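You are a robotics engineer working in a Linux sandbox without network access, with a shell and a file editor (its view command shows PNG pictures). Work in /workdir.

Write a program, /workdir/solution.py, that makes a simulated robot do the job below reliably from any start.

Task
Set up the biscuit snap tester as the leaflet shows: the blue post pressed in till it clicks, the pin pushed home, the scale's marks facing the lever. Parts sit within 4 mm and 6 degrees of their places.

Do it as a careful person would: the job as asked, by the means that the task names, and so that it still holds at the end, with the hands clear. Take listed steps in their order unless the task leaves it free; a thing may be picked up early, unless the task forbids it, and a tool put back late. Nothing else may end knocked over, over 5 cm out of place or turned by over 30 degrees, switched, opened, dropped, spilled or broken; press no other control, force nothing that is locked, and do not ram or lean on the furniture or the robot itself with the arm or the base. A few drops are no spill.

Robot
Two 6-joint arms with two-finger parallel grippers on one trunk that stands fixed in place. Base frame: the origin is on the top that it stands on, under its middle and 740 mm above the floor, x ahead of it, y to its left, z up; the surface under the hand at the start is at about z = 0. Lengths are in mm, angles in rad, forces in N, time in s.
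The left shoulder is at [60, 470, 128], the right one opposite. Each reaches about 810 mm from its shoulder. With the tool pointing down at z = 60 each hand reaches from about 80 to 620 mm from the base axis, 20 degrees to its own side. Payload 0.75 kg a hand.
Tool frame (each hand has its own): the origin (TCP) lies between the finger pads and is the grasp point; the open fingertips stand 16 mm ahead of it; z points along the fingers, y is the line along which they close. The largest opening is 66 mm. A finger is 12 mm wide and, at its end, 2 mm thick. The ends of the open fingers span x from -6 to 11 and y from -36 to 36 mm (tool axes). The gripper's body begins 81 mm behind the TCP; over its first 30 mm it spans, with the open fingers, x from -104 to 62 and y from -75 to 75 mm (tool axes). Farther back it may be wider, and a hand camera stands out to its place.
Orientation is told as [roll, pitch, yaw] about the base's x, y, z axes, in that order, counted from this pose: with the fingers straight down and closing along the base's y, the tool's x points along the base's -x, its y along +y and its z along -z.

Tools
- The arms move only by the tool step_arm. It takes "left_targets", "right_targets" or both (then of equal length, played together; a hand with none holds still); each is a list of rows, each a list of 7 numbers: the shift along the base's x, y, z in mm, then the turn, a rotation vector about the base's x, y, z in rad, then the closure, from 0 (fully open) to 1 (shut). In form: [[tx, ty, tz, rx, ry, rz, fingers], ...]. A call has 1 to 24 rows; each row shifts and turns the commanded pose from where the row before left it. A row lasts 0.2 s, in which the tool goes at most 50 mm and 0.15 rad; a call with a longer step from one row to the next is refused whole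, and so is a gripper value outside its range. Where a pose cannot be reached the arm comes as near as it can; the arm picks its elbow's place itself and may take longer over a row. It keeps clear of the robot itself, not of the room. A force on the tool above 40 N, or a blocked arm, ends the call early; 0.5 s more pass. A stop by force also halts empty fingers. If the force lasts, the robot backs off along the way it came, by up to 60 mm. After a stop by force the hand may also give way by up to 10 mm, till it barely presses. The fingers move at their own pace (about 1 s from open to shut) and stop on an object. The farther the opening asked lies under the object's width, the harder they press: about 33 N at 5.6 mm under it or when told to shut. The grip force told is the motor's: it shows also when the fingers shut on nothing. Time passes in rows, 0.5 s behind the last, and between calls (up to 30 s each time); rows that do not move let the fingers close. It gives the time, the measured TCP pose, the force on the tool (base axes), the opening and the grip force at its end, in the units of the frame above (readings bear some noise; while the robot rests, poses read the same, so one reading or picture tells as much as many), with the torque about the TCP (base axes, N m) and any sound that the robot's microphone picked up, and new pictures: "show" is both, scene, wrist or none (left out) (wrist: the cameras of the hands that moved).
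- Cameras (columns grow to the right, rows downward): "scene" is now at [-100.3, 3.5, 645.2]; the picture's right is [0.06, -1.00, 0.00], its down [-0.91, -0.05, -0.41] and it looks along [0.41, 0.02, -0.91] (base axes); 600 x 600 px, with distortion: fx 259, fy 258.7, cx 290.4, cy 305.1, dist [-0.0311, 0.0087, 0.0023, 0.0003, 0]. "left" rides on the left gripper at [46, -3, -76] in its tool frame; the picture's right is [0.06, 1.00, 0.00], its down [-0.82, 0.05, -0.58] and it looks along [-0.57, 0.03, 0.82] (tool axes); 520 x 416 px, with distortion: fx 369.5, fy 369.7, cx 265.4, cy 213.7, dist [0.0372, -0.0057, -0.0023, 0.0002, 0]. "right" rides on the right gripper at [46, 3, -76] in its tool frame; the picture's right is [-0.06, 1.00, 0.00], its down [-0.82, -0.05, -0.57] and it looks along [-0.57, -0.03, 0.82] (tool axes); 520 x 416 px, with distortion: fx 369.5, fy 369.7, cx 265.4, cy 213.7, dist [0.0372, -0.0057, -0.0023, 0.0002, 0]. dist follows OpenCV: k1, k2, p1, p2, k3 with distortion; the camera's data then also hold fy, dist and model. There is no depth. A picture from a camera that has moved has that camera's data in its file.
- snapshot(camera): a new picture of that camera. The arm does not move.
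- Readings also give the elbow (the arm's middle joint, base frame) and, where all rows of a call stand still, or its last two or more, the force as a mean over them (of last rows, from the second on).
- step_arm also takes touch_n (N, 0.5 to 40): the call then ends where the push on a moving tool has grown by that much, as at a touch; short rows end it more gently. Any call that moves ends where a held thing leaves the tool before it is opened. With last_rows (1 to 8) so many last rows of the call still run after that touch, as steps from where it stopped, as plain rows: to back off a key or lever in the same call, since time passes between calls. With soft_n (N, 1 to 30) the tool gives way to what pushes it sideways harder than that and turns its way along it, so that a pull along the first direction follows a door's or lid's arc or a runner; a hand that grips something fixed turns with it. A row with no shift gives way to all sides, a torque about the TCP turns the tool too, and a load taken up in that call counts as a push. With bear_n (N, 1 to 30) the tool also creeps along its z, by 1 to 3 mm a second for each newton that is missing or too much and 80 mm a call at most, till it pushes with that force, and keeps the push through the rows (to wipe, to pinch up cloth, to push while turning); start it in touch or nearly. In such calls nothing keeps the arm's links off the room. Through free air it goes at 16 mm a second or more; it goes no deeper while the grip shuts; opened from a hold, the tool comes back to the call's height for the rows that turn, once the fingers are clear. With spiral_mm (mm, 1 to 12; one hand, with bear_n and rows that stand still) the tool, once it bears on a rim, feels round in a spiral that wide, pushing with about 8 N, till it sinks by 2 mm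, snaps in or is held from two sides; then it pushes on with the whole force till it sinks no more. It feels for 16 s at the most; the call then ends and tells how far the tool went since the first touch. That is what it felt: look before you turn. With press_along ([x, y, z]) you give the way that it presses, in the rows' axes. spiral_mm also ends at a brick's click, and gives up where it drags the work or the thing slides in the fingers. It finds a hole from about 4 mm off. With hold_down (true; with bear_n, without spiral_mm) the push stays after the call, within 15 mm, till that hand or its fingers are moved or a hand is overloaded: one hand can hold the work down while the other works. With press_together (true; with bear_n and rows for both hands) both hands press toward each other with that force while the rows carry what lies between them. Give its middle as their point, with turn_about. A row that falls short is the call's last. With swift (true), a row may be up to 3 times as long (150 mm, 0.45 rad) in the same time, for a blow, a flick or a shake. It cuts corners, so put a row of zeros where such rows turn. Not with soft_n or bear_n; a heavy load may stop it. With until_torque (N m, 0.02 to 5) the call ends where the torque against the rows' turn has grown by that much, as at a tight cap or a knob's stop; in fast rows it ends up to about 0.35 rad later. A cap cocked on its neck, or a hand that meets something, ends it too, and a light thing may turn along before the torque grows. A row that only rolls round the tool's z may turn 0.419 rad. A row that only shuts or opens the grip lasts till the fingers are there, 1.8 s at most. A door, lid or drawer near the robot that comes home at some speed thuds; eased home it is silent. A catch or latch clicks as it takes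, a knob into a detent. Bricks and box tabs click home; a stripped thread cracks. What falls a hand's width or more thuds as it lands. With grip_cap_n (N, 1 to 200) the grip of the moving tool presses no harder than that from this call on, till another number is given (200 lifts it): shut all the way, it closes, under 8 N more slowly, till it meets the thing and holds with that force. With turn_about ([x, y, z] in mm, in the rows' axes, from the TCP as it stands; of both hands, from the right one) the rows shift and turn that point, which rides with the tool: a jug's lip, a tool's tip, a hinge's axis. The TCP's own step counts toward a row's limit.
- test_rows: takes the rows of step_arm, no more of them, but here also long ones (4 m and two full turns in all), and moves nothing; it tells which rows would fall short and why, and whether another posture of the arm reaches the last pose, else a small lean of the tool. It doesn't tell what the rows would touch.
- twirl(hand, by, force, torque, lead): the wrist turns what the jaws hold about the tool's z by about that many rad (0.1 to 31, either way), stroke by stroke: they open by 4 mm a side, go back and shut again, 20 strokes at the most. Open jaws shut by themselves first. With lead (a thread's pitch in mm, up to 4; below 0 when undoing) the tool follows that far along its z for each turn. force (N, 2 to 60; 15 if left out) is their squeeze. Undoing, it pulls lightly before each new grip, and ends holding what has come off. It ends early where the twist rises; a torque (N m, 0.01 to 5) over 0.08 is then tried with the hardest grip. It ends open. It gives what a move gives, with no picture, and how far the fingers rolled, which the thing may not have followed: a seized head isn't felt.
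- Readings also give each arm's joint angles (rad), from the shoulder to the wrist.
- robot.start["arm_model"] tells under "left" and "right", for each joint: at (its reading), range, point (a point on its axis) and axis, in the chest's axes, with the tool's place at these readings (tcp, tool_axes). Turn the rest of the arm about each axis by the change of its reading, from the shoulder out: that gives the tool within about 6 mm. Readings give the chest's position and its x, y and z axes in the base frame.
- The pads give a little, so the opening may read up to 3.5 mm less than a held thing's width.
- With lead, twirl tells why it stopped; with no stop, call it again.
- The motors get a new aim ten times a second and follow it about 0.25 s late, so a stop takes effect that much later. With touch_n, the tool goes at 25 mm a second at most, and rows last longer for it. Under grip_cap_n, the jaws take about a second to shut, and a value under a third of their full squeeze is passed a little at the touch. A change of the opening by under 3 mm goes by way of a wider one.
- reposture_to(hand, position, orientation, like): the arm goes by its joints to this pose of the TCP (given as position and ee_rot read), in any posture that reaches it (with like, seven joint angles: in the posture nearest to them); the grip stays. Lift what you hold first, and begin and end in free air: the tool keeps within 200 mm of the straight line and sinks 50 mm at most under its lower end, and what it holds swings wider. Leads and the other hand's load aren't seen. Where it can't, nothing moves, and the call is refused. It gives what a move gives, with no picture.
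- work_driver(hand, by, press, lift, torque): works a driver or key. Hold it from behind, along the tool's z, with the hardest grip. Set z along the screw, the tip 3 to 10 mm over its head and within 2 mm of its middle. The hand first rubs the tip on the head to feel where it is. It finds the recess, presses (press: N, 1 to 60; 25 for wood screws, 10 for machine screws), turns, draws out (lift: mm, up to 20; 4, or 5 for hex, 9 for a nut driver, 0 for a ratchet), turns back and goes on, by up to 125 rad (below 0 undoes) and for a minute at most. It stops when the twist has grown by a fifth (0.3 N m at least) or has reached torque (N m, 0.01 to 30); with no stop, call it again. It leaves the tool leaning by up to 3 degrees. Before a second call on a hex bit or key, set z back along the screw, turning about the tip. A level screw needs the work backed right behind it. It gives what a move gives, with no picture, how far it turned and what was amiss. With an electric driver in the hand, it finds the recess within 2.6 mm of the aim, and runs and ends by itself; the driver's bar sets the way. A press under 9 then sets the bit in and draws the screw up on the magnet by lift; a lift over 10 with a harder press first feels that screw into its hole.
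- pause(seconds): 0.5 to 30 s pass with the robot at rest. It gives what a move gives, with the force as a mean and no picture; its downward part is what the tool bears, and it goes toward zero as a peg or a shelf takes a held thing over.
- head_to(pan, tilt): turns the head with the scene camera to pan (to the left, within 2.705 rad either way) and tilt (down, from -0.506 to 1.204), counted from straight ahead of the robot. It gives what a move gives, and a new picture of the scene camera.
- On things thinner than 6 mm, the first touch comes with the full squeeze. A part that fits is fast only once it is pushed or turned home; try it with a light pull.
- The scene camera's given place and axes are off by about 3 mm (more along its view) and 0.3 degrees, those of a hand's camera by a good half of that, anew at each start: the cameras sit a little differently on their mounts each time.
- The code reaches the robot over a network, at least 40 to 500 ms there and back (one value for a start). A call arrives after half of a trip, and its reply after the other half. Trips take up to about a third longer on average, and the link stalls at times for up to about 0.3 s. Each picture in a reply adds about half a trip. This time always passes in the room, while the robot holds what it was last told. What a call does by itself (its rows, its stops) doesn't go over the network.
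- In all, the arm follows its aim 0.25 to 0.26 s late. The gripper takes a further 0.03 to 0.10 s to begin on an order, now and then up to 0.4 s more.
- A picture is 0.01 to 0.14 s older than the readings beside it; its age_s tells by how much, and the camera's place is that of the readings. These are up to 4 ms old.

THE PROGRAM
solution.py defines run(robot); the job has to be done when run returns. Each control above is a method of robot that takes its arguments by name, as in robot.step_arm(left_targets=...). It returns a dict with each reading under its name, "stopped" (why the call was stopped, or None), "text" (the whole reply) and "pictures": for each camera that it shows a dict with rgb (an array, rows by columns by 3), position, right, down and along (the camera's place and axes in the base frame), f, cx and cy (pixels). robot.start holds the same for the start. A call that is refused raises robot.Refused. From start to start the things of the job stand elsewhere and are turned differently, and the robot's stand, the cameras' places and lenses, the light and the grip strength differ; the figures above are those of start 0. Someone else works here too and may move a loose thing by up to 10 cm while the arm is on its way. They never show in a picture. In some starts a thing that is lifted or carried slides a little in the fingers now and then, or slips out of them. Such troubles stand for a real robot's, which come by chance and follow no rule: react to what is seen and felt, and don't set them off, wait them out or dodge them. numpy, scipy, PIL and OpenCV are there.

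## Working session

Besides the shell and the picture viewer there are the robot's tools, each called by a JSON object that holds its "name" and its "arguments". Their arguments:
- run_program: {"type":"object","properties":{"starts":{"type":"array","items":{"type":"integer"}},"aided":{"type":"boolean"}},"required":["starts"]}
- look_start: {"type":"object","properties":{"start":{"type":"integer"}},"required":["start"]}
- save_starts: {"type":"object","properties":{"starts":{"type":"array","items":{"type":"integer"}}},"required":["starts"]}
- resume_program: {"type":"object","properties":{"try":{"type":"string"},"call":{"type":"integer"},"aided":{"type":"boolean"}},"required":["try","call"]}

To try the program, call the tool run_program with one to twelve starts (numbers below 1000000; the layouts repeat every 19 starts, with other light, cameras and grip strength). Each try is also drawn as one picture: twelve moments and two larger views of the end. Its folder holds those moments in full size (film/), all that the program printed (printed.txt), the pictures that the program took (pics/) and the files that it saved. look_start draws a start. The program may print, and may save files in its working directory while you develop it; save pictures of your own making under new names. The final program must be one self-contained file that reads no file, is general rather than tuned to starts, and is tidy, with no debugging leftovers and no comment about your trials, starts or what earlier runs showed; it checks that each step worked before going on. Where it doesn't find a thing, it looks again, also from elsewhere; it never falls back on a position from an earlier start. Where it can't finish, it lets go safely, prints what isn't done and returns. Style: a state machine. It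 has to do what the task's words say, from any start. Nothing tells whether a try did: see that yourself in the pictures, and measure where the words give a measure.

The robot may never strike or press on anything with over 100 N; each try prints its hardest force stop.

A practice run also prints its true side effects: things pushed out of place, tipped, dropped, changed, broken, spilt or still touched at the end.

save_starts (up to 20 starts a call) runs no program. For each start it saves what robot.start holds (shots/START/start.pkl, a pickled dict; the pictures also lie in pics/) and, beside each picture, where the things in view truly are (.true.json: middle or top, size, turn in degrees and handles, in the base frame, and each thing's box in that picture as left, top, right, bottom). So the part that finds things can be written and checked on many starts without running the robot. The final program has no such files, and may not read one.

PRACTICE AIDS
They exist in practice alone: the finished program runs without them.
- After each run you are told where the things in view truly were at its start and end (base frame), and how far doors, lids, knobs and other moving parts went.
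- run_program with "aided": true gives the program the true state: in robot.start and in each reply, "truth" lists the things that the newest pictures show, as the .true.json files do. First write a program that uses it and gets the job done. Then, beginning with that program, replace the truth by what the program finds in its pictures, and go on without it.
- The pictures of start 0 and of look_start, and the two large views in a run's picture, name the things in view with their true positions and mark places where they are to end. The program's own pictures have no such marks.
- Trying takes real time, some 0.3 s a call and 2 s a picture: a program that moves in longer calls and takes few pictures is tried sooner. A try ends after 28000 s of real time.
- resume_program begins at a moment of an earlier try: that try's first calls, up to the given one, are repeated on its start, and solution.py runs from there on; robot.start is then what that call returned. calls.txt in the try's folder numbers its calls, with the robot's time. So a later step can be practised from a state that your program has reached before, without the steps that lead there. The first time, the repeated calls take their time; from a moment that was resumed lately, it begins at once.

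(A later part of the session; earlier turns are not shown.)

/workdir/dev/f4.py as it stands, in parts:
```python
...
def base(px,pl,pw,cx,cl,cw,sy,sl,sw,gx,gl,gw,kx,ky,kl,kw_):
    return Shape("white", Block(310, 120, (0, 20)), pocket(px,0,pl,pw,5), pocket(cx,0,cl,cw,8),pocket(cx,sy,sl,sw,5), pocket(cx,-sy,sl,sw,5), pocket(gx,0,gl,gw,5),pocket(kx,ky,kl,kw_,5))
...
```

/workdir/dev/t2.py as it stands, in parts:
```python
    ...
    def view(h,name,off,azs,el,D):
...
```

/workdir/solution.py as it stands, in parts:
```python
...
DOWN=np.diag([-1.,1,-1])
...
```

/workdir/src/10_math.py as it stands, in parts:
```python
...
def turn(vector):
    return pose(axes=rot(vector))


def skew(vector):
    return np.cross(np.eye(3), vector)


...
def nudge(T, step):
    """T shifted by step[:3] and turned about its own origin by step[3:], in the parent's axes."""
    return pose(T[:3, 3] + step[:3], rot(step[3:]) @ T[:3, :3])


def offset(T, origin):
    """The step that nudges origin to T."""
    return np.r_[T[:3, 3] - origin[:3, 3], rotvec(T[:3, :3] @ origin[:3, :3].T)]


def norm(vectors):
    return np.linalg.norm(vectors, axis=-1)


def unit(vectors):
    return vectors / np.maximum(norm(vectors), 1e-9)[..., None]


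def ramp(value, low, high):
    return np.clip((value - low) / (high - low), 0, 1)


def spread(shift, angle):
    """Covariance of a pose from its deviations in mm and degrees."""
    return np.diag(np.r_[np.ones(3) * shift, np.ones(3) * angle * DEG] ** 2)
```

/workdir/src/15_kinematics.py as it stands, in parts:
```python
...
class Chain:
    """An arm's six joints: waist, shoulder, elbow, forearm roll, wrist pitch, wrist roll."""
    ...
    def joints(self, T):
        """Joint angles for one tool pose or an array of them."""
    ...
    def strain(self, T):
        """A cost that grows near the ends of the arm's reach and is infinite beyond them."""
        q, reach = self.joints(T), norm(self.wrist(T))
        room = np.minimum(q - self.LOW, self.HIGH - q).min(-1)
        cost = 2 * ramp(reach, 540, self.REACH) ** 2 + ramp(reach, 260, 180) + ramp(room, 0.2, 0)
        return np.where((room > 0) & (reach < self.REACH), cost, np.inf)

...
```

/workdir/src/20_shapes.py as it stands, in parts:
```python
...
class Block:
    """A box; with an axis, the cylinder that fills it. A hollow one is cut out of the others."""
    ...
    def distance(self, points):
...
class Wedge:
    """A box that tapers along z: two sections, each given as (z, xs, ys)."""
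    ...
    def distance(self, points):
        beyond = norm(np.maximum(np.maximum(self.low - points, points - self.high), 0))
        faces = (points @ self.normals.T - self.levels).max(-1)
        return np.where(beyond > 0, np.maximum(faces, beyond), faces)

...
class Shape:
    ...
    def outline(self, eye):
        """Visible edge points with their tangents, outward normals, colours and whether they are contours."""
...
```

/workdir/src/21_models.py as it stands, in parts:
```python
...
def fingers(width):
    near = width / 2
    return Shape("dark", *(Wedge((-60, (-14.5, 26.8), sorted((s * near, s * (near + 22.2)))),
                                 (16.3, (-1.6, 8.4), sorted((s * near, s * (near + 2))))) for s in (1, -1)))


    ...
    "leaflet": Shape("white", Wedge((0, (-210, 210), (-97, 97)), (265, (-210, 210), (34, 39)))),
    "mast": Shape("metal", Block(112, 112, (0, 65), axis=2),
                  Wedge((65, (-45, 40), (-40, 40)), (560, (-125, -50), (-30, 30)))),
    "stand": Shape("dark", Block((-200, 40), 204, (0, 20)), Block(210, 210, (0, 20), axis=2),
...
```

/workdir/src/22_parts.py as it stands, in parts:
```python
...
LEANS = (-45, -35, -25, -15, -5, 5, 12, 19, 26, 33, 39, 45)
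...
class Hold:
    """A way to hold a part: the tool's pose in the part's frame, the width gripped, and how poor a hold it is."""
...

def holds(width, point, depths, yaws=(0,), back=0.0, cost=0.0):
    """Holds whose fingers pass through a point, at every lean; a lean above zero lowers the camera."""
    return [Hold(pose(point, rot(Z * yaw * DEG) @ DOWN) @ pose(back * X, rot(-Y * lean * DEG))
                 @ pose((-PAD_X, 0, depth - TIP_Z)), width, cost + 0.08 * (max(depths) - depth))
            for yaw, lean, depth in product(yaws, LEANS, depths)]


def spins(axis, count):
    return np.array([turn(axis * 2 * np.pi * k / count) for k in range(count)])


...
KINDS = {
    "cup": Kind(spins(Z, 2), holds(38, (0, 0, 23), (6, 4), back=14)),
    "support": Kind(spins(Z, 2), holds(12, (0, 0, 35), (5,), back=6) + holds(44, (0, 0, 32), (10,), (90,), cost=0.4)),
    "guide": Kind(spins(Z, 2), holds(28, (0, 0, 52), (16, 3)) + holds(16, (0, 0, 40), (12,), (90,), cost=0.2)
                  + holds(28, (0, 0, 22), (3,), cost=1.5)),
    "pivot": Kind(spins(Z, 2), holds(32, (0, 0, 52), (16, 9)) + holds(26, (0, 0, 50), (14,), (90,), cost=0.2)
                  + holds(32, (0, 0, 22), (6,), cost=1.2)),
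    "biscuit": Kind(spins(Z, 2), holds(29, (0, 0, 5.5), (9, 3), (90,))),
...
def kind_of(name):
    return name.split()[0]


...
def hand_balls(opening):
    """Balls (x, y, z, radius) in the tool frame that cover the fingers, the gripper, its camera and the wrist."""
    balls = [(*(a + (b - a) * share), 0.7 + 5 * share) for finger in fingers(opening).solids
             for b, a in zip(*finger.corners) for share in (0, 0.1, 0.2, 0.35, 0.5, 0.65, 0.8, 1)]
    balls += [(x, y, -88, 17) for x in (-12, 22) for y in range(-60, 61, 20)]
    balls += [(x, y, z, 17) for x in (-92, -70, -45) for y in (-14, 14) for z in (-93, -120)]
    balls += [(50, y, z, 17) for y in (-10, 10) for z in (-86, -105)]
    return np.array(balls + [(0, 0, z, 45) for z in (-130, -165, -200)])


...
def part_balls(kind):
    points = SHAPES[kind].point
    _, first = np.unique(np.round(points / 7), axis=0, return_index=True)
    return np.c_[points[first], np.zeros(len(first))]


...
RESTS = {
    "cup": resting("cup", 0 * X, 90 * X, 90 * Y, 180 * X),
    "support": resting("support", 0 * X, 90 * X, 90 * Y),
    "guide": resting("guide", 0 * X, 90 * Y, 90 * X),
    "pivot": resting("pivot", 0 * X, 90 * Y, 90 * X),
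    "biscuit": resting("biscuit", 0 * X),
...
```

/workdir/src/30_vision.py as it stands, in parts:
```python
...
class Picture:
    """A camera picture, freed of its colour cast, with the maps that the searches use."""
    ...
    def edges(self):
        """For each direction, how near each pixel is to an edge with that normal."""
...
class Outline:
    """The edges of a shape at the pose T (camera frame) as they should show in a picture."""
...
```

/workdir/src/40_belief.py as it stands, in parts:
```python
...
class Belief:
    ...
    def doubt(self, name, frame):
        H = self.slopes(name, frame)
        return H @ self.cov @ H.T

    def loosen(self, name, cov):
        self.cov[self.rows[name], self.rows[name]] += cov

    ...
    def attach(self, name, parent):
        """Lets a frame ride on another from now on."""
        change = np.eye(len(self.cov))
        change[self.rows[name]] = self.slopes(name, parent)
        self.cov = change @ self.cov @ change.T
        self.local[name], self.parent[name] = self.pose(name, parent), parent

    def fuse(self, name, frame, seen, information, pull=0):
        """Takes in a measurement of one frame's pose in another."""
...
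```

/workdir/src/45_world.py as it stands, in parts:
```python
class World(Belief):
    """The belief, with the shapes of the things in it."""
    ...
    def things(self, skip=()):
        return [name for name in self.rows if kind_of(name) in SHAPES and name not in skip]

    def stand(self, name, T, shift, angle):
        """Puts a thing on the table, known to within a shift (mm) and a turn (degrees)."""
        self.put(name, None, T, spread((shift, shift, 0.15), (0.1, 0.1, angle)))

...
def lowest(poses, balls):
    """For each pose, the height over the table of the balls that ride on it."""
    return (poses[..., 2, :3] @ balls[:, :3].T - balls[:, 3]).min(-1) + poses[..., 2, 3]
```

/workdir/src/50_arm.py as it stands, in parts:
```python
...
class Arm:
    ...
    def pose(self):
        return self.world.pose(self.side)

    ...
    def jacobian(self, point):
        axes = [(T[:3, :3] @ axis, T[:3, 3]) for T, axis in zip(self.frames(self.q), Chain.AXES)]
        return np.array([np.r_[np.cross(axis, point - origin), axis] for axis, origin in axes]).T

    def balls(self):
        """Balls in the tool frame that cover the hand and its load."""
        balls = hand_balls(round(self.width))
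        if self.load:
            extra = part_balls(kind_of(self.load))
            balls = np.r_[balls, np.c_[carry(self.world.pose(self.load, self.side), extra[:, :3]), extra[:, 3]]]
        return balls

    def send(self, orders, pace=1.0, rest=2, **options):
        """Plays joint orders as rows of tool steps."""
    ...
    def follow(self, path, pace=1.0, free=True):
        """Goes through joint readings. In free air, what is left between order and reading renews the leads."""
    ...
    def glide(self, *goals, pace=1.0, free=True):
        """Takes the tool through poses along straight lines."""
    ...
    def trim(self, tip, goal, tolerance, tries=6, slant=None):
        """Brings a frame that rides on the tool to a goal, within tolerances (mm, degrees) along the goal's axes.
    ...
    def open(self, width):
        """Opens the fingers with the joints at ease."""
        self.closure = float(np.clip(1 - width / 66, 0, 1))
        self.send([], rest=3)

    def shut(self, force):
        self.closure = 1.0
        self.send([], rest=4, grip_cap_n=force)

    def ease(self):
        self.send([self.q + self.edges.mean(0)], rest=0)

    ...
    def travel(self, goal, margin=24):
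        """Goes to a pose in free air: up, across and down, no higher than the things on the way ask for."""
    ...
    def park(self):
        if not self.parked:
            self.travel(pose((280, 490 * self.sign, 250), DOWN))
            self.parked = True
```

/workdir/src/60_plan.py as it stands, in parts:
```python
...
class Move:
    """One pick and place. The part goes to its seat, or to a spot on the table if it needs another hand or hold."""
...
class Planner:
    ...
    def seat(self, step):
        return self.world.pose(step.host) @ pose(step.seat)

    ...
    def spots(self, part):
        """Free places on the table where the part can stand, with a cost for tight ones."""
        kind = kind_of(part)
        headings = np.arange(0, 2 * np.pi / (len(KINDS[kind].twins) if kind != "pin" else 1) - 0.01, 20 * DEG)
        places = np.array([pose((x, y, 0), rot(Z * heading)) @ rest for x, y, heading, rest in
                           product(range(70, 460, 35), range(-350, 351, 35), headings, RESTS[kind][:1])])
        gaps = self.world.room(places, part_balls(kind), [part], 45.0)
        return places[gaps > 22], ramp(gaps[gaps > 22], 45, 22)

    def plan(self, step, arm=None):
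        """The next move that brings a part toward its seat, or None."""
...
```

```bash
cd /workdir; python3 - <<'E'
s=open('src/21_models.py').read()
s=s.replace('''Block(112, 112, (0, 65), axis=2),
                  Wedge((65, (-45, 40), (-40, 40)), (560, (-125, -50), (-30, 30)))),''','''Block(112, 112, (0, 60), axis=2), Block(80, 80, (60, 115), axis=2),
                  Wedge((115, (-30, 22), (-22, 22)), (560, (-115, -60), (-22, 22)))),''')
open('src/21_models.py','w').write(s)
s=open('src/22_parts.py').read()
s=s.replace("back=0.0, cost=0.0):","back=0.0, cost=0.0, leans=LEANS):").replace("product(yaws, LEANS, depths)","product(yaws, leans, depths)")
s=s.replace('''def spins(''','''def rightings(width, heights, depth, yaw=0):
    """Holds for a part that has fallen over."""
    return [hold for z in heights for hold in holds(width, (0, 0, z), (depth,), (yaw,), 0, 1.5, (-90, -45, 45, 90))]


def spins(''')
s=s.replace("holds(28, (0, 0, 22), (3,), cost=1.5)","rightings(28, (10, 25, 42), 2.5) + rightings(16, (10, 36), 7, 90)").replace("(16, 3)","(16,)").replace("(16, 9)","(16,)")
s=s.replace("holds(32, (0, 0, 22), (6,), cost=1.2)","rightings(32, (10, 25, 45), 7) + rightings(26, (10, 45), 10, 90)")
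s=s.replace("(0, 0, z, 45)","(0, 0, z, 38)").replace("for x in (-92, -70, -45) for y in (-14, 14) for z in (-93, -120)","for x in (-89, -68, -45) for y in (-12, 12) for z in (-98, -125)")
open('src/22_parts.py','w').write(s)
s=open('src/60_plan.py').read()
s=s.replace('''        headings = np.arange(0, 2 * np.pi / (len(KINDS[kind].twins) if kind != "pin" else 1) - 0.01, 20 * DEG)
        places = np.array([pose((x, y, 0), rot(Z * heading)) @ rest for x, y, heading, rest in
                           product(range(70, 460, 35), range(-350, 351, 35), headings, RESTS[kind][:1])])
''','''        fallen = kind not in ("pin", "carrier") and self.world.pose(part)[2, 2] < 0.7
        places = np.array([pose((x, y, 0)) @ T for rest in RESTS[kind][:None if fallen else 1]
                           for T in headings(kind, rest, 30 if fallen else 20)
                           for x, y in product(range(70, 460, 35), range(-350, 351, 35))])
''')
open('src/60_plan.py','w').write(s)
open('src/22_parts.py','a').write('''def headings(kind, rest, pitch):
    """A resting pose turned about the vertical in steps of pitch degrees, without repeats."""
    twins = KINDS[kind].twins if kind in KINDS else spins(Z, 1)
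    repeats = ((rest @ twins)[:, 2, :3] @ rest[2, :3] > 0.9999).sum()
    return [turn(Z * angle * DEG) @ rest for angle in np.arange(0, 359 / repeats if repeats < 5 else 1, pitch)]


''')
E
python3 dev/pl.py 7
```

```text
7 14s gui:R45(6.6)>[70,175]L5(0.0) piv:L-0(11.0)>[70,105]L45(6.5)>[140,35]R5(0.0) pin:R12(1.6) car:L26(1.9) lar:R-15(5.0)>[105,70]L5(1.1) med:R-5(4.3)>[140,-35]L5(1.1) sma:R5(4.3)>[140,-35]L5(1.1)
```

```bash
cd /workdir; cat > src/70_eyes.py <<'E'
# ---------------------------------------------------------------- looking with the hands

class Sight:
    """One picture, in which known things are looked for near their believed places."""

    FLOOR = spread(0.12, 0.12)  # no picture is trusted further than this

    def __init__(self, world, camera, data, screens=()):
        self.world, self.camera, self.picture, self.fixed = world, camera, Picture(data), list(screens)

    def screens(self, name):
        """The things that may hide some of a thing."""
        shape, found = SHAPES[kind_of(name)], list(self.fixed)
        target = carry(self.world.pose(name, self.camera), shape.middle)
        for other in self.world.things([name, "mast"]):
            screen, place = SHAPES[kind_of(other)], self.world.pose(other, self.camera)
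            shares = np.linspace(0.05, 1, 20)
            if (screen.distance(carry(inv(place), shares[:, None] * target)) < shares * shape.radius + 10).any():
                found.append((screen, place, 0.5))
        return found

    def find(self, name, slack=0):
        """The best match of a thing; slack (its parent's axes) widens the search."""
        axes = np.kron(np.eye(2), self.world.pose(self.world.parent[name], self.camera)[:3, :3])
        cov = 2 * self.world.doubt(name, self.camera) + spread(0.4, 0.2) + axes @ (slack * np.eye(6)) @ axes.T
        return match(self.picture, SHAPES[kind_of(name)], self.world.pose(name, self.camera), cov, self.screens(name))

    def trust(self, name, found):
        lever = np.eye(6)
        lever[:3, 3:] = skew(found.T[:3, :3] @ found.outline.local.mean(0))
        soften = np.linalg.inv(np.eye(6) + found.information @ lever @ self.FLOOR @ lever.T)
        self.world.fuse(name, self.camera, found.T, soften @ found.information, soften @ found.pull)

    def see(self, name, slack=None, least=0.55):
        """Whether the thing shows where it is believed, or else within slack of there. What shows is taken in."""
        found = self.find(name)
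        if slack is not None and found.merit < 0.9:
            other = self.find(name, slack)
            if other.merit > max(found.merit + 0.04, least):
                self.world.loosen(name, slack)
                found = other
        good = found.merit > least and found.length > 60
        if good:
            self.trust(name, found)
        return good


def glance(arm):
    """A new picture from an arm's camera."""
    arm.send([], rest=1, show="wrist")
    hand = (fingers(round(arm.width)), arm.world.pose(arm.side, arm.camera), 1.0)
    return Sight(arm.world, arm.camera, arm.reply["pictures"][arm.side], [hand])


def viewpoint(arm, point, distance, lean=-10, unlike=()):
    """A free tool pose from which the camera looks at a point, turned away from earlier ones; None if there is none."""
    spot = arm.world.pose(arm.camera, arm.side)[:3, 3] + distance * rot(-30 * DEG * Y) @ Z
    yaws, leans = np.array(list(product(range(0, 360, 15), range(-25, 30, 10)))).T
    tools = np.array([pose(point, rot(Z * a * DEG) @ DOWN @ rot(-Y * b * DEG)) @ pose(-spot) for a, b in zip(yaws, leans)])
    cost = arm.chain.strain(tools) + ((leans - lean) / 25) ** 2 + 0.2 * norm(arm.chain.joints(tools) - arm.q)
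    cost += np.where(np.minimum(arm.world.room(tools, arm.balls()), lowest(tools, arm.balls())) > 25, 0, np.inf)
    cost += sum(2 * ramp(tools[:, :3, 0] @ T[:3, 0], 0.2, 1) for T in unlike)
    return tools[cost.argmin()] if np.isfinite(cost.min()) else None


E
cat > src/80_job.py <<'E'
# ---------------------------------------------------------------- the state machine

class State(Enum):
    SURVEY = auto()
    CHOOSE = auto()
    CALIBRATE = auto()
    APPROACH = auto()
    GRASP = auto()
    CARRY = auto()
    SET_DOWN = auto()
    FIT = auto()
    RELEASE = auto()
    CHECK = auto()
    FINISH = auto()
    END = auto()


PADS = pose((PAD_X, 0, 8))
SLIP = spread((3, 0.5, 4), (1.5, 6, 1.5))  # how a part may slide in the fingers
SHOVE = spread((4, 4, 0.1), (0.1, 0.1, 2))  # how a thing on the table may have been pushed


def raised(T, height):
    return pose(height * Z) @ T


class Job:
    def __init__(self, robot):
        self.robot, self.world = robot, World()
        self.arms = [Arm(robot, self.world, side) for side in ("left", "right")]
        self.planner = Planner(self.world, self.arms)
        self.done, self.step, self.move, self.arm, self.goal = [], None, None, None, None
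        self.tries = 0

    def run(self):
        state = State.SURVEY
        while state is not State.END:
            state = getattr(self, state.name.lower())()

    @property
    def part(self):
        return self.step.part

    def survey(self):
        return State.CHOOSE

    def choose(self):
        step = next((step for step in STEPS if step.part not in self.done), None)
        self.tries = self.tries + 1 if step is self.step else 0
        self.step = step
        self.move = self.planner.plan(step) if step and self.tries < 5 else None
        if self.move is None:
            return State.FINISH
        self.arm = self.move.arm
        for arm in self.arms:
            if arm is not self.arm:
                arm.park()
        return State.APPROACH if self.arm.calibrated else State.CALIBRATE

    def calibrate(self):
        """Learns the camera's mount from the fingers, and the errors of the joints from the tester's base."""
        arm, world, views = self.arm, self.world, []
        for lean in (-15, 10):
            views.append(viewpoint(arm, world.pose("base")[:3, 3], 290, lean, views))
            if views[-1] is None:
                break
            arm.travel(views[-1], margin=35)
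            sight = glance(arm)
            found = match(sight.picture, fingers(66), world.pose(arm.side, arm.camera), spread(2, 0.2))
            if found.score > 0.6:
                sight.trust(arm.side, found)
            arm.calibrated |= sight.see("base", least=0.8)
        return State.APPROACH if arm.calibrated else State.FINISH

    def rise(self, tool):
        """How far a tool must go up from around the part till its fingertips are over it."""
        top = carry(self.world.pose(self.part), SHAPES[kind_of(self.part)].point)[:, 2].max()
        return max(top - lowest(tool, hand_balls(66)), 0)

    def lookout(self, tool, height):
        """The tool raised and drawn back, so that the camera has the whole part in view."""
        tool = raised(tool, self.rise(tool) + height)
        camera = carry(tool, self.world.pose(self.arm.camera, self.arm.side)[:3, 3])
        middle = carry(self.world.pose(self.part), SHAPES[kind_of(self.part)].middle)
        if kind_of(self.part) == "lever":
            middle = np.r_[tool[:2, 3], middle[2]]
        ray, back = tool[:3, :3] @ rot(-22 * DEG * Y) @ Z, unit(np.cross(Z, tool[:3, 1]))
        aimed = camera + ray * (middle[2] - camera[2]) / ray[2]
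        return pose(back * np.clip((middle - aimed) @ back, 0, 110)) @ tool

    def approach(self):
        arm = self.arm
        arm.closure = 0.0
        arm.travel(self.lookout(self.world.pose(self.part) @ self.move.hold.T, 28))
        sight = glance(arm)
        if not sight.see(self.part, spread((8, 8, 0.3), (0.3, 0.3, 12))):
            return State.SURVEY
        before = self.world.pose(self.part) @ self.move.hold.T
        self.move = self.planner.plan(self.step, arm)
        if self.move is None or self.move.arm is not arm:
            return State.CHOOSE
        after = self.world.pose(self.part) @ self.move.hold.T
        if norm(offset(after, before)[3:]) > 25 * DEG:
            arm.travel(self.lookout(after, 28))
            if not glance(arm).see(self.part, SHOVE):
                return State.SURVEY
        return State.GRASP

    def opening(self, tool):
        """As wide an opening around the part as the things beside it allow."""
        width = self.move.hold.width
        room = self.world.room(tool, hand_balls(width + 4), [self.part], 12.0)
        return min(width + 2 * np.clip(room + 1, 3.5, 10), 66)

    def grasp(self):
        arm, world, hold = self.arm, self.world, self.move.hold
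        tool = world.pose(self.part) @ hold.T
        above = raised(tool, self.rise(tool) + 10)
        arm.closure = 1 - self.opening(tool) / 66
        arm.glide(raised(above, 6))
        arm.trim(PADS, above @ PADS, (3, 1.5, 5, 2, 3, 2), tries=3)
        arm.glide(raised(tool, 5), pace=0.5)
        if not glance(arm).see(self.part, SHOVE, least=0.45):
            arm.glide(above)
            return State.CHOOSE
        tool = world.pose(self.part) @ hold.T
        arm.trim(PADS, tool @ PADS, (0.8, 0.5, 0.8, 1.0, 2.0, 1.2))
        arm.shut(12 if self.part == "biscuit" else 200)
        if not -5 < arm.width - hold.width < 2.5:
            arm.open(self.opening(tool))
            arm.glide(above)
            return State.CHOOSE
        arm.load = self.part
        world.attach(self.part, arm.side)
        world.loosen(self.part, spread((0.5, 0.7, 0.4), (1.2, 1.0, 1.5)))
        arm.glide(raised(arm.pose, 22), pace=0.4)
        return State.CARRY

    def carry(self):
        arm, world, step, final = self.arm, self.world, self.step, self.move.spot is None
        place = self.planner.seat(step) if final else self.move.spot
        costs = self.planner.costs(self.part, [place], [self.move.hold], fine=final, around=True)
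        self.twin = KINDS[kind_of(self.part)].twins[costs[0, self.arms.index(arm), :, 0].argmin()]
        hover = place @ pose(-np.array(step.way) * (step.depth + 22)) if final else raised(place, 22)
        arm.travel(hover @ inv(self.held()))
        sight = glance(arm)
        if final:
            sight.see("base", SHOVE, least=0.7)
        if not sight.see(self.part, SLIP, least=0.45):
            return State.FINISH
        return State.FIT if final else State.SET_DOWN

    def held(self):
        """The part's pose in the hand, named as it will sit."""
        return self.world.pose(self.part, self.arm.side) @ inv(self.twin)

    def short(self):
        """How far the held part still is from its seat, along its way in."""
        return -(inv(self.planner.seat(self.step)) @ self.arm.pose @ self.held())[:3, 3] @ self.step.way

    def sight_in(self):
        sight = glance(self.arm)
        sight.see("base", SHOVE, least=0.7)
        for name in {"lever": ("pivot", "guide"), "pin": ("pivot", "lever")}.get(self.part, ()):
            sight.see(name)
        if self.step.host in ("lever", "carrier"):
            sight.see(self.step.host)
        return sight.see(self.part, SLIP, least=0.45)

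    def line_up(self, short, tolerance, tries=6, slant=None, aside=(0, 0, 0), tip=np.eye(4)):
        goal = self.planner.seat(self.step) @ pose(aside - short * np.array(self.step.way))
        return self.arm.trim(self.held() @ tip, goal @ tip, tolerance, tries, slant)

    def push(self, way, distance, pace=0.15):
        """Orders the tool along a way as if it were free; returns how far it went."""
        before = self.arm.pose
        self.arm.glide(pose(way * distance) @ before, pace=pace, free=False)
        return offset(self.arm.pose, before)[:3] @ way

    def set_down(self):
        arm = self.arm
        arm.trim(self.held(), raised(self.move.spot, 6), (3, 3, 2, 1.2, 1.2, 4))
        for _ in range(6):
            if self.push(-Z, 3) < 1.3 and lowest(self.world.pose(self.part), part_balls(kind_of(self.part))) < 2.5:
                break
        return State.RELEASE

    def fit(self):
        kind = kind_of(self.part)
        method = {"biscuit": self.lay, "lever": self.lay_lever, "pin": self.push_pin,
                  "large": self.thread, "medium": self.thread, "small": self.thread}.get(kind, self.plug)
        if not method():
            return State.FINISH
        if kind == "pivot":
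            self.click()
        return State.RELEASE

    def dip(self, distance, free):
        """Lowers or lifts the part by the shoulder alone, which keeps it on one line."""
        rate = self.arm.jacobian((self.arm.pose @ self.held())[:3, 3])[2, 1]
        self.arm.follow([self.arm.q - distance / rate * np.eye(6)[1]], pace=0.15, free=free)

    def plug(self):
        arm, depth = self.arm, self.step.depth
        swing = 20 if self.part == "carrier" else 0.5
        self.line_up(depth + 7, (0.8, 0.8, 2, 0.5, 0.5, 2 * swing), 4)
        for _ in range(8):
            self.sight_in()
            slant = arm.jacobian((arm.pose @ self.held())[:3, 3])[:3, 1]
            aside = inv(self.planner.seat(self.step))[:3, :3] @ slant / slant[2] * 2.5
            self.line_up(depth, (0.22, 0.22, 1.2, 1.3, 1.3, swing), 9, slant, aside)
            self.dip(self.short() - depth + 5, False)
            if self.short() > depth - 2.5:
                self.dip(5, False)
            if self.short() < depth - 2.5:
                break
            self.dip(-4, True)
        else:
            return False
        for _ in range(4):
            goal = raised(self.planner.seat(self.step), -3)
            arm.glide(goal @ inv(self.held()), pace=0.12, free=False)
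            if self.short() < 1:
                break
        self.sight_in()
        return self.short() < 8

    def click(self):
        arm = self.arm
        arm.send([], rest=10, bear_n=25, press_along=[0, 0, -1])
        arm.order, arm.edges = arm.q, np.array([-arm.PLAY, arm.PLAY])
        self.sight_in()

    def lay(self):
        self.line_up(self.step.depth + 5, (1, 1.5, 2, 1.5, 2, 1.5), 3)
        self.sight_in()
        self.line_up(self.step.depth + 2, (0.5, 1, 1.2, 1, 2, 0.8))
        self.line_up(1, (0.7, 1.2, 0.9, 1.2, 3, 1.2), 4)
        return True

    def lay_lever(self):
        aside = np.array([-2.5, 0, 0])
        self.line_up(self.step.depth + 7, (1.5, 1, 2, 1.5, 1, 0.6), 3, aside=aside)
        self.sight_in()
        self.line_up(self.step.depth + 3, (1, 0.4, 1.5, 1.2, 0.7, 0.25), aside=aside)
        self.line_up(10, (1, 0.8, 2, 2, 0.7, 0.6), 3, aside=aside)
        self.sight_in()
        self.line_up(1.5, (0.5, 0.8, 1, 2, 0.5, 0.6), 5)
        return self.short() < 4

    def push_pin(self):
        tip = pose((0, 38, 0))
        self.line_up(self.step.depth + 8, (1, 2, 1, 1, 10, 1), 4, tip=tip)
        self.sight_in()
        self.line_up(self.step.depth + 2.5, (0.4, 1.5, 0.4, 0.8, 10, 0.8), 8, tip=tip)
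        for _ in range(10):
            goal = self.planner.seat(self.step) @ pose((0, min(9 - self.short(), 5), 0))
            self.arm.glide(goal @ inv(self.held()), pace=0.12, free=False)
            if self.short() < 0.7:
                break
        self.sight_in()
        return self.short() < 4

    def thread(self):
        self.line_up(self.step.depth + 6, (1.2, 1.2, 2, 1.5, 1.5, 15), 3)
        self.sight_in()
        self.line_up(self.step.depth + 2, (0.5, 0.5, 1.5, 1.5, 1.5, 15))
        for _ in range(10):
            goal = raised(self.planner.seat(self.step), max(self.short() - 8, 1.5))
            self.arm.glide(goal @ inv(self.held()), pace=0.12, free=False)
            if self.short() < 3.5:
                break
        return self.short() < self.step.depth - 5

    def release(self):
        arm = self.arm
        arm.ease()
        self.world.attach(self.part, None)
        arm.open(min(self.opening(arm.pose), self.move.hold.width + 14))
        arm.load = None
        tool = arm.pose
        arm.glide(raised(tool, self.rise(tool) + 12), pace=0.5)
        arm.closure = 0.0
        arm.travel(self.lookout(tool, 28))
        return State.CHECK

    def check(self):
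        world, step = self.world, self.step
        if self.move.spot is not None:
            spot = self.move.spot.copy()
            spot[:2, 3] = world.pose(self.part)[:2, 3]
            world.stand(self.part, spot, 2, 4)
            return State.CHOOSE if glance(self.arm).see(self.part, SHOVE) else State.SURVEY
        world.put(self.part, step.host, pose(step.seat), spread(0.5, 0.7))
        sight = glance(self.arm)
        sight.see("base", SHOVE, least=0.7)
        if not sight.see(self.part, spread(3, 3)):
            return State.FINISH
        self.done.append(self.part)
        return State.CHOOSE

    def finish(self):
        left = [step.part for step in STEPS if step.part not in self.done]
        print("Not done: " + ", ".join(left) if left else "The tester is set up.")
        return State.END


def run(robot):
    Job(robot).run()
E
cat > dev/foot.py <<'E'

# ======== dev footer
import pickle, time, traceback, sys
np.set_printoptions(precision=1,suppress=True,linewidth=200)
TN={'tester base':'base','guide post':'guide','biscuit support':'support','crumb cup':'cup','scale plate':'scale','finger biscuit':'biscuit','lever arm':'lever','pivot pin':'pin','weight carrier':'carrier','large weight':'large','medium weight':'medium','small weight':'small','pivot post':'pivot','leaflet':'leaflet','lever holder':'holder','biscuit rest':'rest'}
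def tpose(t):
    n=TN[t['name']]; R=rot(Z*t['yaw']*DEG)
    off={'lever':[0,0,-6],'pin':[0,11,0]}.get(n,[0,0,t['size'][2]/2])
    p=np.array(t['centre'])-R@off
    if n not in('lever','pin') and t['tilt']==0: p[2]=t['foot_top_z'][0]
    return n,pose(p,R)
class DEV: log=None; n=0; clock=0; pics=[]; sees=[]; moves=[]; job=None; truth=None; states=[]; replies=[]
def L(*a): print('%4d %5.0f'%(DEV.n,DEV.clock),*a,file=DEV.log); DEV.log.flush()
def dd(e): return np.r_[e[:3],e[3:]/DEG]
class Spy:
    def __init__(s,r): s.r=r; s.start=r.start; s.Refused=r.Refused; s.keep(r.start)
    def keep(s,r):
        r2=dict(r); r2['pictures']={}
        for c,p in (r.get('pictures') or {}).items():
            p['no']=len(DEV.pics); q=dict(p); q['rgb']=cv2.imencode('.jpg',np.asarray(p['rgb'])[...,2::-1],[cv2.IMWRITE_JPEG_QUALITY,97,cv2.IMWRITE_JPEG_SAMPLING_FACTOR,cv2.IMWRITE_JPEG_SAMPLING_FACTOR_444])[1]; q['call']=DEV.n; q['cam']=c; q['truth']=r.get('truth'); DEV.pics.append(q)
            DEV.truth=r.get('truth')
    def __getattr__(s,k):
        def f(**kw):
            r=getattr(s.r,k)(**kw); DEV.n+=1; DEV.clock=r.get('clock',DEV.clock); s.keep(r)
            extra={a:b for a,b in r.items() if a not in s.start and 'mean force' not in a and 'allow a turn' not in a and a!='truth'}
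            odd=[l for l in r['text'].split('\n') if l.split(':')[0] not in r]
            if extra or odd or r['stopped']: L('  !!',k,r['stopped'],extra,odd)
            return r
        return f
def wrap(cls,name):
    def deco(g):
        f=getattr(cls,name); setattr(cls,name,lambda s,*a,**k: g(f,s,*a,**k))
    return deco
@wrap(Sight,'__init__')
def _(f,s,world,camera,data,*a,**k): f(s,world,camera,data,*a,**k); s.no=data['no']
@wrap(Sight,'find')
def _(f,s,name,slack=0):
    prior=s.world.pose(name,s.camera); t=time.process_time(); keep=[]; g=globals()['match']
    def spy(*a,**k): keep.append(a); return g(*a,**k)
    globals()['match']=spy
    try: m=f(s,name,slack)
    finally: globals()['match']=g
    R=np.kron(np.eye(2),prior[:3,:3].T); kinds={id(v):k for k,v in SHAPES.items()}
    DEV.sees.append(dict(no=s.no,name=name,prior=prior,cov=keep[0][3],T=m.T,score=m.score,parent=s.world.parent[name],screens=[(kinds.get(id(a),round(2*a.solids[0].low[1])),b,c) for a,b,c in keep[0][4]]))
    L('   see#%d p%d'%(len(DEV.sees)-1,s.no),name,'wide' if np.ndim(slack) else '','sc %.2f sur %.0f len %.0f'%(m.score,m.surprise,m.length),dd(R@offset(m.T,prior)),'%.1fs'%(time.process_time()-t)); return m
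@wrap(Arm,'trim')
def _(f,s,tip,goal,tol,*a,**k):
    n=DEV.n; R=np.kron(np.eye(2),goal[:3,:3].T); e0=dd(R@offset(s.pose@tip,goal)); r=f(s,tip,goal,tol,*a,**k)
    L('  trim %d calls %.1f'%(DEV.n-n,r),e0,'->',dd(R@offset(s.pose@tip,goal))); return r
@wrap(Arm,'follow')
def _(f,s,path,pace=1.0,free=True,**k):
    q0,o0,e0=s.q,s.order,s.edges.copy(); f(s,path,pace,free,**k)
    DEV.moves.append(dict(n=DEV.n,side=s.side,q0=q0,o0=o0,edges=e0,path=np.array(path),q=s.q,o=s.order,free=free,load=s.load,force=s.reply.get(s.side+'_mean force')))
    j=DEV.job
    if not free: L('  push',(path[-1]-q0)*1e3,'miss',(s.q-path[-1])*1e3,'F',s.reply.get(s.side+'_mean force'),'at',dd(offset(inv(j.planner.seat(j.step))@s.pose@j.held(),np.eye(4))) if s.load and j.move.spot is None else s.pose[:3,3])
@wrap(Arm,'shut')
def _(f,s,*a): f(s,*a); L('  shut',s.width,s.reply[s.side+'_gripper_force'])
@wrap(Arm,'open')
def _(f,s,w,*a): f(s,w,*a); L('  open %.1f'%w,s.width)
def hook(st):
    @wrap(Job,st.name.lower())
    def _(f,s):
        L(st.name,s.step.part if s.step else '',s.arm.side if s.arm else '')
        r=s.robot; s.robot=None
        for a in s.arms: a.robot=None; a.reply={k:v for k,v in a.reply.items() if k!='pictures'}
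        if st.name in('CHOOSE','FIT','FINISH','GRASP'): DEV.states.append((DEV.n,st.name,dump(s)))
        s.robot=r
        for a in s.arms: a.robot=r
        out=f(s)
        if st.name in('CHOOSE','APPROACH') and s.move:
            T=s.world.pose(s.part)@s.move.hold.T; L('  plan',s.part,s.move.arm.side,'w',s.move.hold.width,'lean %.0f cost %.1f'%(np.arctan2(-T[2,0],-T[2,2])/DEG,s.move.cost),T[:3,3],'spot',None if s.move.spot is None else s.move.spot[:3,3])
        if st.name=='CALIBRATE': L('  cal',np.array([offset(s.world.local[n],l)[3:]@a for n,l,a in zip(s.arm.nodes,s.arm.chain.links,Chain.AXES)])/DEG,offset(s.world.local[s.arm.nodes[0]],s.arm.chain.links[0])[:3])
        if st.name=='CHECK' and s.move.spot is None: L('  seat',dd(offset(s.world.pose(s.part,s.step.host),pose(s.step.seat))))
        return out
def dump(j):
    w=dict(j.world.__dict__); w['cov']=w['cov'].astype(np.float64)[np.triu_indices(len(w['cov']))]
    d={k:v for k,v in j.__dict__.items() if k not in('robot','world','arms','planner','step','move','arm')}
    return pickle.dumps(dict(world=w,job=d,arms=[{k:v for k,v in a.__dict__.items() if k not in('robot','world','chain')} for a in j.arms],step=STEPS.index(j.step) if j.step else None,arm=j.arms.index(j.arm) if j.arm else None,move=j.move and (j.move.hold.T,j.move.hold.width,j.move.spot,j.move.cost)))
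def restore(j,b):
    d=pickle.loads(b); n=6*len(d['world']['rows']); c=np.zeros((n,n)); c[np.triu_indices(n)]=d['world']['cov']; d['world']['cov']=c+np.triu(c,1).T
    j.world.__dict__.update(d['world']); j.__dict__.update(d['job'])
    for a,x in zip(j.arms,d['arms']): a.__dict__.update(x)
    j.step=None if d['step'] is None else STEPS[d['step']]; j.arm=None if d['arm'] is None else j.arms[d['arm']]
    j.move=d['move'] and Move(j.arm,Hold(d['move'][0],d['move'][1],0),*d['move'][2:])
def truth_survey(s):
    for a in s.arms: a.park()
    r=s.robot.head_to(pan=0,tilt=1.0); rng=np.random.default_rng(DEV.n); sup=[n for n in('support 1','support 2') if n not in s.done]
    for t in r['truth']:
        if t['name'] not in TN: continue
        n,W=tpose(t)
        if n=='support':
            if t['foot_top_z'][0]>3 or not sup: continue
            n=sup.pop(0)
        if n in s.done or (n=='base' and 'base' in s.world.rows): continue
        s.world.stand(n,nudge(W,rng.standard_normal(6)*[2,2,0,0,0,(.5 if n in('base','lever','holder','leaflet') else 4)*DEG]),3,1 if n in('base','lever','holder') else 5)
    return State.CHOOSE
if OPT.get('truth'): Job.survey=truth_survey
for _st in State:
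    if _st is not State.END: hook(_st)
def run(robot):
    DEV.log=open('log.txt','w'); t0=time.time()
    try:
        j=DEV.job=Job(Spy(robot))
        if 'state' in OPT:
            import base64,zlib
            restore(j,zlib.decompress(base64.b64decode(OPT['state']))); DEV.n=OPT['n']; j.run(State[OPT['name']])
        else: j.run()
    except Exception: traceback.print_exc(file=sys.stdout); L(traceback.format_exc())
    finally:
        pickle.dump(dict(pics=DEV.pics,sees=DEV.sees,moves=DEV.moves),open('dev.pkl','wb')); pickle.dump(DEV.states,open('states.pkl','wb'))
        print('calls',DEV.n,'pics',len(DEV.pics),'sim',DEV.clock,'cpu %.0f real %.0f'%(time.process_time(),time.time()-t0))
E
cat > dev/build.py <<'E'
"""build.py [final] [truth] [resume=RUN:CALL] -> solution.py"""
import glob,sys,pickle,base64,zlib
s=''.join(open(f).read() for f in sorted(glob.glob('/workdir/src/*.py')))
if 'final' not in sys.argv:
    opt={a:True for a in sys.argv[1:] if '=' not in a}
    for a in sys.argv:
        if a.startswith('resume='):
            run,call=a[7:].split(':'); n,name,b=[x for x in pickle.load(open(glob.glob(f'/workdir/runs/{run}/states.pkl')[0],'rb')) if x[0]==int(call)][0]
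            opt.update(n=n,name=name,state=base64.b64encode(zlib.compress(b)).decode())
    s+='\nOPT=%r\n'%opt+open('/workdir/dev/foot.py').read()
    for a in sys.argv:
        if a.startswith('extra='): s+=open(a[6:]).read()
compile(s,'solution.py','exec'); open('/workdir/solution.py','w').write(s); print(len(s.split('\n')),'lines')
E
python3 - <<'E'
s=open('/workdir/src/80_job.py').read()
s=s.replace('''    def run(self):
        state = State.SURVEY
''','''    def run(self, state=State.SURVEY):
''')
open('/workdir/src/80_job.py','w').write(s)
E
python3 dev/build.py truth
cat > dev/fake.py <<'E'
"""smoke test with a kinematic fake robot (match returns its prior)"""
import json,os,sys,pickle
src=open('/workdir/solution.py').read(); os.makedirs('/tmp/fk',exist_ok=True); os.chdir('/tmp/fk'); exec(compile(src,'/workdir/solution.py','exec'))
S=int(sys.argv[1])
class Fake:
    class Refused(Exception): pass
    def __init__(s):
        s.start=pickle.load(open(f'/workdir/shots/{S}/start.pkl','rb')); s.r=dict(s.start); s.r['text']='clock: 0'; s.t=0
        s.truth=json.load(open(f'/workdir/shots/{S}/pics/000_scene.true.json'))['things']
        s.ch={h:Chain((60,y,128)) for h,y in(('left',470),('right',-470))}
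        s.cmd={h:pose(s.start[h+'_position'],Rotation.from_euler('xyz',s.start[h+'_ee_rot']).as_matrix()@DOWN) for h in s.ch}; s.q={h:s.ch[h].joints(s.cmd[h]) for h in s.ch}
    def head_to(s,**k): return dict(s.r,pictures={'scene':dict(s.start['pictures']['scene'])},truth=s.truth)
    def step_arm(s,show=None,**k):
        s.r=dict(s.r,pictures={})
        for h in s.ch:
            for row in k.get(h+'_targets',[]):
                assert norm(row[:3])<=50 and norm(row[3:6])<=.15 and 0<=row[6]<=1,row
                json.dumps(row); s.cmd[h]=nudge(s.cmd[h],np.array(row[:6])); q=s.ch[h].joints(s.cmd[h]); s.q[h]=np.clip(s.q[h],q-Arm.PLAY,q+Arm.PLAY); s.r['clock']+=.2
                T=s.ch[h].tool(s.q[h]); s.r[h+'_position']=T[:3,3].round(1).tolist(); s.r[h+'_ee_rot']=Rotation.from_matrix(T[:3,:3]@DOWN).as_euler('xyz').round(3).tolist()
                s.r[h+'_width']=66*(1-row[6]) if row[6]<1 else DEV.job.move.hold.width-1
                if show: s.r['pictures']={h:dict(s.start['pictures'][h])}
        s.r['clock']+=.7; return s.r
class M:
    def __init__(s,picture,shape,prior,cov,screens=(),**k):
        s.T=prior; s.outline=Outline(picture,shape,prior,screens); s.length=s.outline.length; s.share=s.outline.share; s.score=s.merit=.95; s.surprise=0; s.information=np.linalg.inv(spread(.2,.2)); s.pull=np.zeros(6)
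match=M
run(Fake())
E
time python3 dev/fake.py 11; tail -5 /tmp/fk/log.txt
```

```text
1586 lines
The tester is set up.
calls 318 pics 83 sim 552.6999999999917 cpu 18 real 11
 318   553    see#139 p82 base  sc 0.95 sur 0 len 443 [0. 0. 0. 0. 0. 0.] 0.0s
 318   553    see#140 p82 small  sc 0.95 sur 0 len 418 [0. 0. 0. 0. 0. 0.] 0.0s
 318   553   seat [ 0.  0.  0.  0.  0. -0.]
 318   553 CHOOSE small left
 318   553 FINISH  left
real	0m11.536s
user	0m17.575s
sys	0m0.232s
```

{"name": "run_program", "arguments": {"starts": [11,12,2], "aided": true}}

```text
start 11: the program ran to its end; ended at 776 s after 443 calls; force stops 1, the hardest at 47 N; side effects: bt pin is still touched; snap tester leaflet is still touched; picture: runs/008_start11/film.png
truly, at the start (base frame, mm): tester base middle [250.0, -30.0, 10.0], turned 180.0 degrees; guide post middle [337.0, 297.0, 43.0], turned -121.0 degrees; biscuit support middle [91.0, 97.0, 23.0], turned 3.0 degrees; biscuit support middle [525.0, 444.0, 23.0], turned 149.0 degrees; crumb cup middle [391.0, 467.0, 14.0], turned 12.0 degrees; scale plate middle [203.0, 300.0, 50.0], turned -80.0 degrees; finger biscuit middle [248.0, 424.0, 19.0], turned -91.0 degrees; lever arm middle [456.0, -324.0, 37.0], turned -92.0 degrees; pivot pin middle [393.0, -253.0, 34.0], turned -92.0 degrees; weight carrier middle [227.0, -228.0, 30.0], turned -8.0 degrees; large weight middle [51.0, -148.0, 6.0], turned 110.0 degrees; medium weight middle [325.0, -175.0, 6.0], turned 150.0 degrees; small weight middle [247.0, 116.0, 5.0], turned -126.0 degrees; pivot post middle [328.0, 196.0, 44.0], turned 11.0 degrees; leaflet middle [587.0, 90.0, 133.0], turned -98.0 degrees; biscuit rest middle [248.0, 424.0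, 7.0], turned -91.0 degrees
truly, at the end (base frame, mm): tester base middle [250.0, -30.0, 10.0], turned 180.0 degrees; guide post middle [182.0, -30.0, 51.0], turned 179.0 degrees; biscuit support middle [250.0, -61.0, 31.0], turned 0.0 degrees; biscuit support middle [250.0, 1.0, 31.0], turned 0.0 degrees; crumb cup middle [250.0, -30.0, 22.0], turned 0.0 degrees; scale plate middle [234.0, 308.0, 20.0], turned -92.0 degrees; finger biscuit middle [249.0, -29.0, 54.0], turned -180.0 degrees; lever arm middle [265.0, -31.0, 74.0], turned 180.0 degrees; pivot pin middle [360.0, 20.0, 91.0], turned -179.0 degrees; weight carrier middle [227.0, -228.0, 30.0], turned -8.0 degrees; large weight middle [51.0, -148.0, 6.0], turned 110.0 degrees; medium weight middle [325.0, -175.0, 6.0], turned 150.0 degrees; pivot post middle [365.0, -31.0, 52.0], turned 0.0 degrees; leaflet middle [348.0, 248.0, 28.0], turned -94.0 degrees; biscuit rest middle [248.0, 425.0, 7.0], turned -90.0 degrees; lever holder middle [422.0, -319.0, 20.0], turned -92.0 degrees
Traceback (most recent call last):
  File "solution.py", line 1581, in run
    else: j.run()
          ~~~~~^^
  File "solution.py", line 1201, in run
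    state = getattr(self, state.name.lower())()
  File "solution.py", line 1506, in <lambda>
    f=getattr(cls,name); setattr(cls,name,lambda s,*a,**k: g(f,s,*a,**k))
                                                           ~^^^^^^^^^^^^
  File "solution.py", line 1543, in _
    out=f(s)
  File "solution.py", line 1355, in fit
    if not method():
           ~~~~~~^^
  File "solution.py", line 1416, in push_pin
    self.line_up(self.step.depth + 8, (1, 2, 1, 1, 10, 1), 4, tip=tip)
    ~~~~~~~~~~~~^^^^^^^^^^^^^^^^^^^^^^^^^^^^^^^^^^^^^^^^^^^^^^^^^^^^^^
  File "solution.py", line 1335, in line_up
    return self.arm.trim(self.held() @ tip, goal @ tip, tolerance, tries, slant)
           ~~~~~~~~~~~~~^^^^^^^^^^^^^^^^^^^^^^^^^^^^^^^^^^^^^^^^^^^^^^^^^^^^^^^^
  File "solution.py", line 1506, in <lambda>
    f=getattr(cls,name); setattr(cls,name,lambda s,*a,**k: g(f,s,*a,**k))
                                                           ~^^^^^^^^^^^^
  File "solution.py", line 1522, in _
    n=DEV.n; R=np.kron(np.eye(2),goal[:3,:3].T); e0=dd(R@offset(s.pose@tip,goal)); r=f(s,tip,goal,tol,*a,**k)
                                                                                     ~^^^^^^^^^^^^^^^^^^^^^^^
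  File "solution.py", line 958, in trim
    self.follow([self.q + min(options, key=lambda option: option[0])[1]])
    ~~~~~~~~~~~^^^^^^^^^^^^^^^^^^^^^^^^^^^^^^^^^^^^^^^^^^^^^^^^^^^^^^^^^^
  File "solution.py", line 1506, in <lambda>
    f=getattr(cls,name); setattr(cls,name,lambda s,*a,**k: g(f,s,*a,**k))
                                                           ~^^^^^^^^^^^^
  File "solution.py", line 1526, in _
    q0,o0,e0=s.q,s.order,s.edges.copy(); f(s,path,pace,free,**k)
                                         ~^^^^^^^^^^^^^^^^^^^^^^
  File "solution.py", line 911, in follow
    self.send(orders, pace)
    ~~~~~~~~~^^^^^^^^^^^^^^
  File "solution.py", line 897, in send
    raise Stopped(self.reply["stopped"])
<run_path>.Stopped: stopped in row 4 (right hand): the force on the tool passed its limit at 47 N (the readings are from after the stop); the commanded pose is now the measured one
calls 443 pics 67 sim 776.5 cpu 94 real 898

start 12: the program ran to its end; ended at 296 s after 154 calls; force stops 0; side effects: bt guide is still touched; picture: runs/008_start12/film.png
truly, at the start (base frame, mm): tester base middle [178.0, -11.0, 10.0], turned 93.0 degrees; guide post middle [375.0, 320.0, 43.0], turned -112.0 degrees; biscuit support middle [348.0, 261.0, 23.0], turned 119.0 degrees; biscuit support middle [206.0, 249.0, 23.0], turned -8.0 degrees; crumb cup middle [99.0, 304.0, 14.0], turned -173.0 degrees; scale plate middle [400.0, 500.0, 50.0], turned 123.0 degrees; finger biscuit middle [351.0, 386.0, 19.0], turned -89.0 degrees; lever arm middle [306.0, -353.0, 37.0], turned -80.0 degrees; pivot pin middle [230.0, -296.0, 34.0], turned -80.0 degrees; weight carrier middle [196.0, -385.0, 28.0], turned 51.0 degrees; large weight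 middle [319.0, 2.0, 6.0], turned 145.0 degrees; medium weight middle [292.0, -127.0, 6.0], turned -101.0 degrees; small weight middle [353.0, -121.0, 5.0], turned -136.0 degrees; pivot post middle [215.0, 331.0, 44.0], turned 45.0 degrees; biscuit rest middle [351.0, 386.0, 7.0], turned -89.0 degrees; leaflet middle [570.0, -42.0, 133.0], turned -87.0 degrees
truly, at the end (base frame, mm): tester base middle [178.0, -11.0, 10.0], turned 93.0 degrees; guide post middle [178.0, 57.0, 81.0], turned -87.0 degrees; biscuit support middle [147.0, -13.0, 31.0], turned 92.0 degrees; biscuit support middle [209.0, -10.0, 31.0], turned 93.0 degrees; crumb cup middle [178.0, -12.0, 22.0], turned -87.0 degrees; scale plate middle [400.0, 500.0, 50.0], turned 123.0 degrees; finger biscuit middle [351.0, 386.0, 19.0], turned -89.0 degrees; lever arm middle [306.0, -353.0, 37.0], turned -80.0 degrees; pivot pin middle [230.0, -296.0, 34.0], turned -80.0 degrees; weight carrier middle [196.0, -385.0, 28.0], turned 51.0 degrees; large weight middle [319.0, 2.0, 6.0], turned 145.0 degrees; medium weight middle [292.0, -127.0, 6.0], turned -101.0 degrees; small weight middle [353.0, -121.0, 5.0], turned -136.0 degrees; pivot post middle [215.0, 331.0, 44.0], turned 45.0 degrees; lever holder middle [271.0, -356.0, 20.0], turned -80.0 degrees; biscuit rest middle [351.0, 386.0, 7.0], turned -89.0 degrees
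Not done: guide, pivot, biscuit, lever, pin, scale, carrier, large, medium, small
calls 154 pics 30 sim 296.3 cpu 35 real 357

start 2: the program ran to its end; ended at 245 s after 125 calls; force stops 0; side effects: bt tray is still touched; picture: runs/008_start2/film.png
truly, at the start (base frame, mm): tester base middle [225.0, -64.0, 10.0], turned -97.0 degrees; guide post middle [297.0, 243.0, 43.0], turned -63.0 degrees; biscuit support middle [356.0, 68.0, 23.0], turned 83.0 degrees; biscuit support middle [425.0, 457.0, 23.0], turned 5.0 degrees; crumb cup middle [141.0, 298.0, 14.0], turned 89.0 degrees; scale plate middle [193.0, 159.0, 50.0], turned -179.0 degrees; finger biscuit middle [341.0, 374.0, 19.0], turned -77.0 degrees; lever arm middle [369.0, -376.0, 37.0], turned -77.0 degrees; pivot pin middle [289.0, -324.0, 34.0], turned -77.0 degrees; weight carrier middle [403.0, -13.0, 30.0], turned -30.0 degrees; large weight middle [176.0, -349.0, 6.0], turned 82.0 degrees; medium weight middle [514.0, -325.0, 6.0], turned 16.0 degrees; small weight middle [575.0, -246.0, 5.0], turned 171.0 degrees; pivot post middle [275.0, 181.0, 44.0], turned -10.0 degrees; leaflet middle [574.0, 119.0, 133.0], turned -85.0 degrees; biscuit rest middle [341.0, 374.0, 7.0], turned -77.0 degrees
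truly, at the end (base frame, mm): tester base middle [225.0, -64.0, 10.0], turned -97.0 degrees; guide post middle [297.0, 243.0, 43.0], turned -63.0 degrees; crumb cup middle [225.0, -68.0, 38.0], turned -96.0 degrees; scale plate middle [193.0, 159.0, 50.0], turned -179.0 degrees; finger biscuit middle [341.0, 374.0, 19.0], turned -77.0 degrees; lever arm middle [369.0, -376.0, 37.0], turned -77.0 degrees; pivot pin middle [289.0, -324.0, 34.0], turned -77.0 degrees; large weight middle [176.0, -349.0, 6.0], turned 82.0 degrees; medium weight middle [514.0, -325.0, 6.0], turned 16.0 degrees; small weight middle [575.0, -246.0, 5.0], turned 171.0 degrees; pivot post middle [275.0, 181.0, 44.0], turned -10.0 degrees; lever holder middle [334.0, -381.0, 20.0], turned -77.0 degrees; leaflet middle [574.0, 119.0, 133.0], turned -85.0 degrees; biscuit rest middle [341.0, 374.0, 7.0], turned -77.0 degrees
Not done: cup, support 1, support 2, guide, pivot, biscuit, lever, pin, scale, carrier, large, medium, small
calls 125 pics 18 sim 244.5 cpu 17 real 292
```

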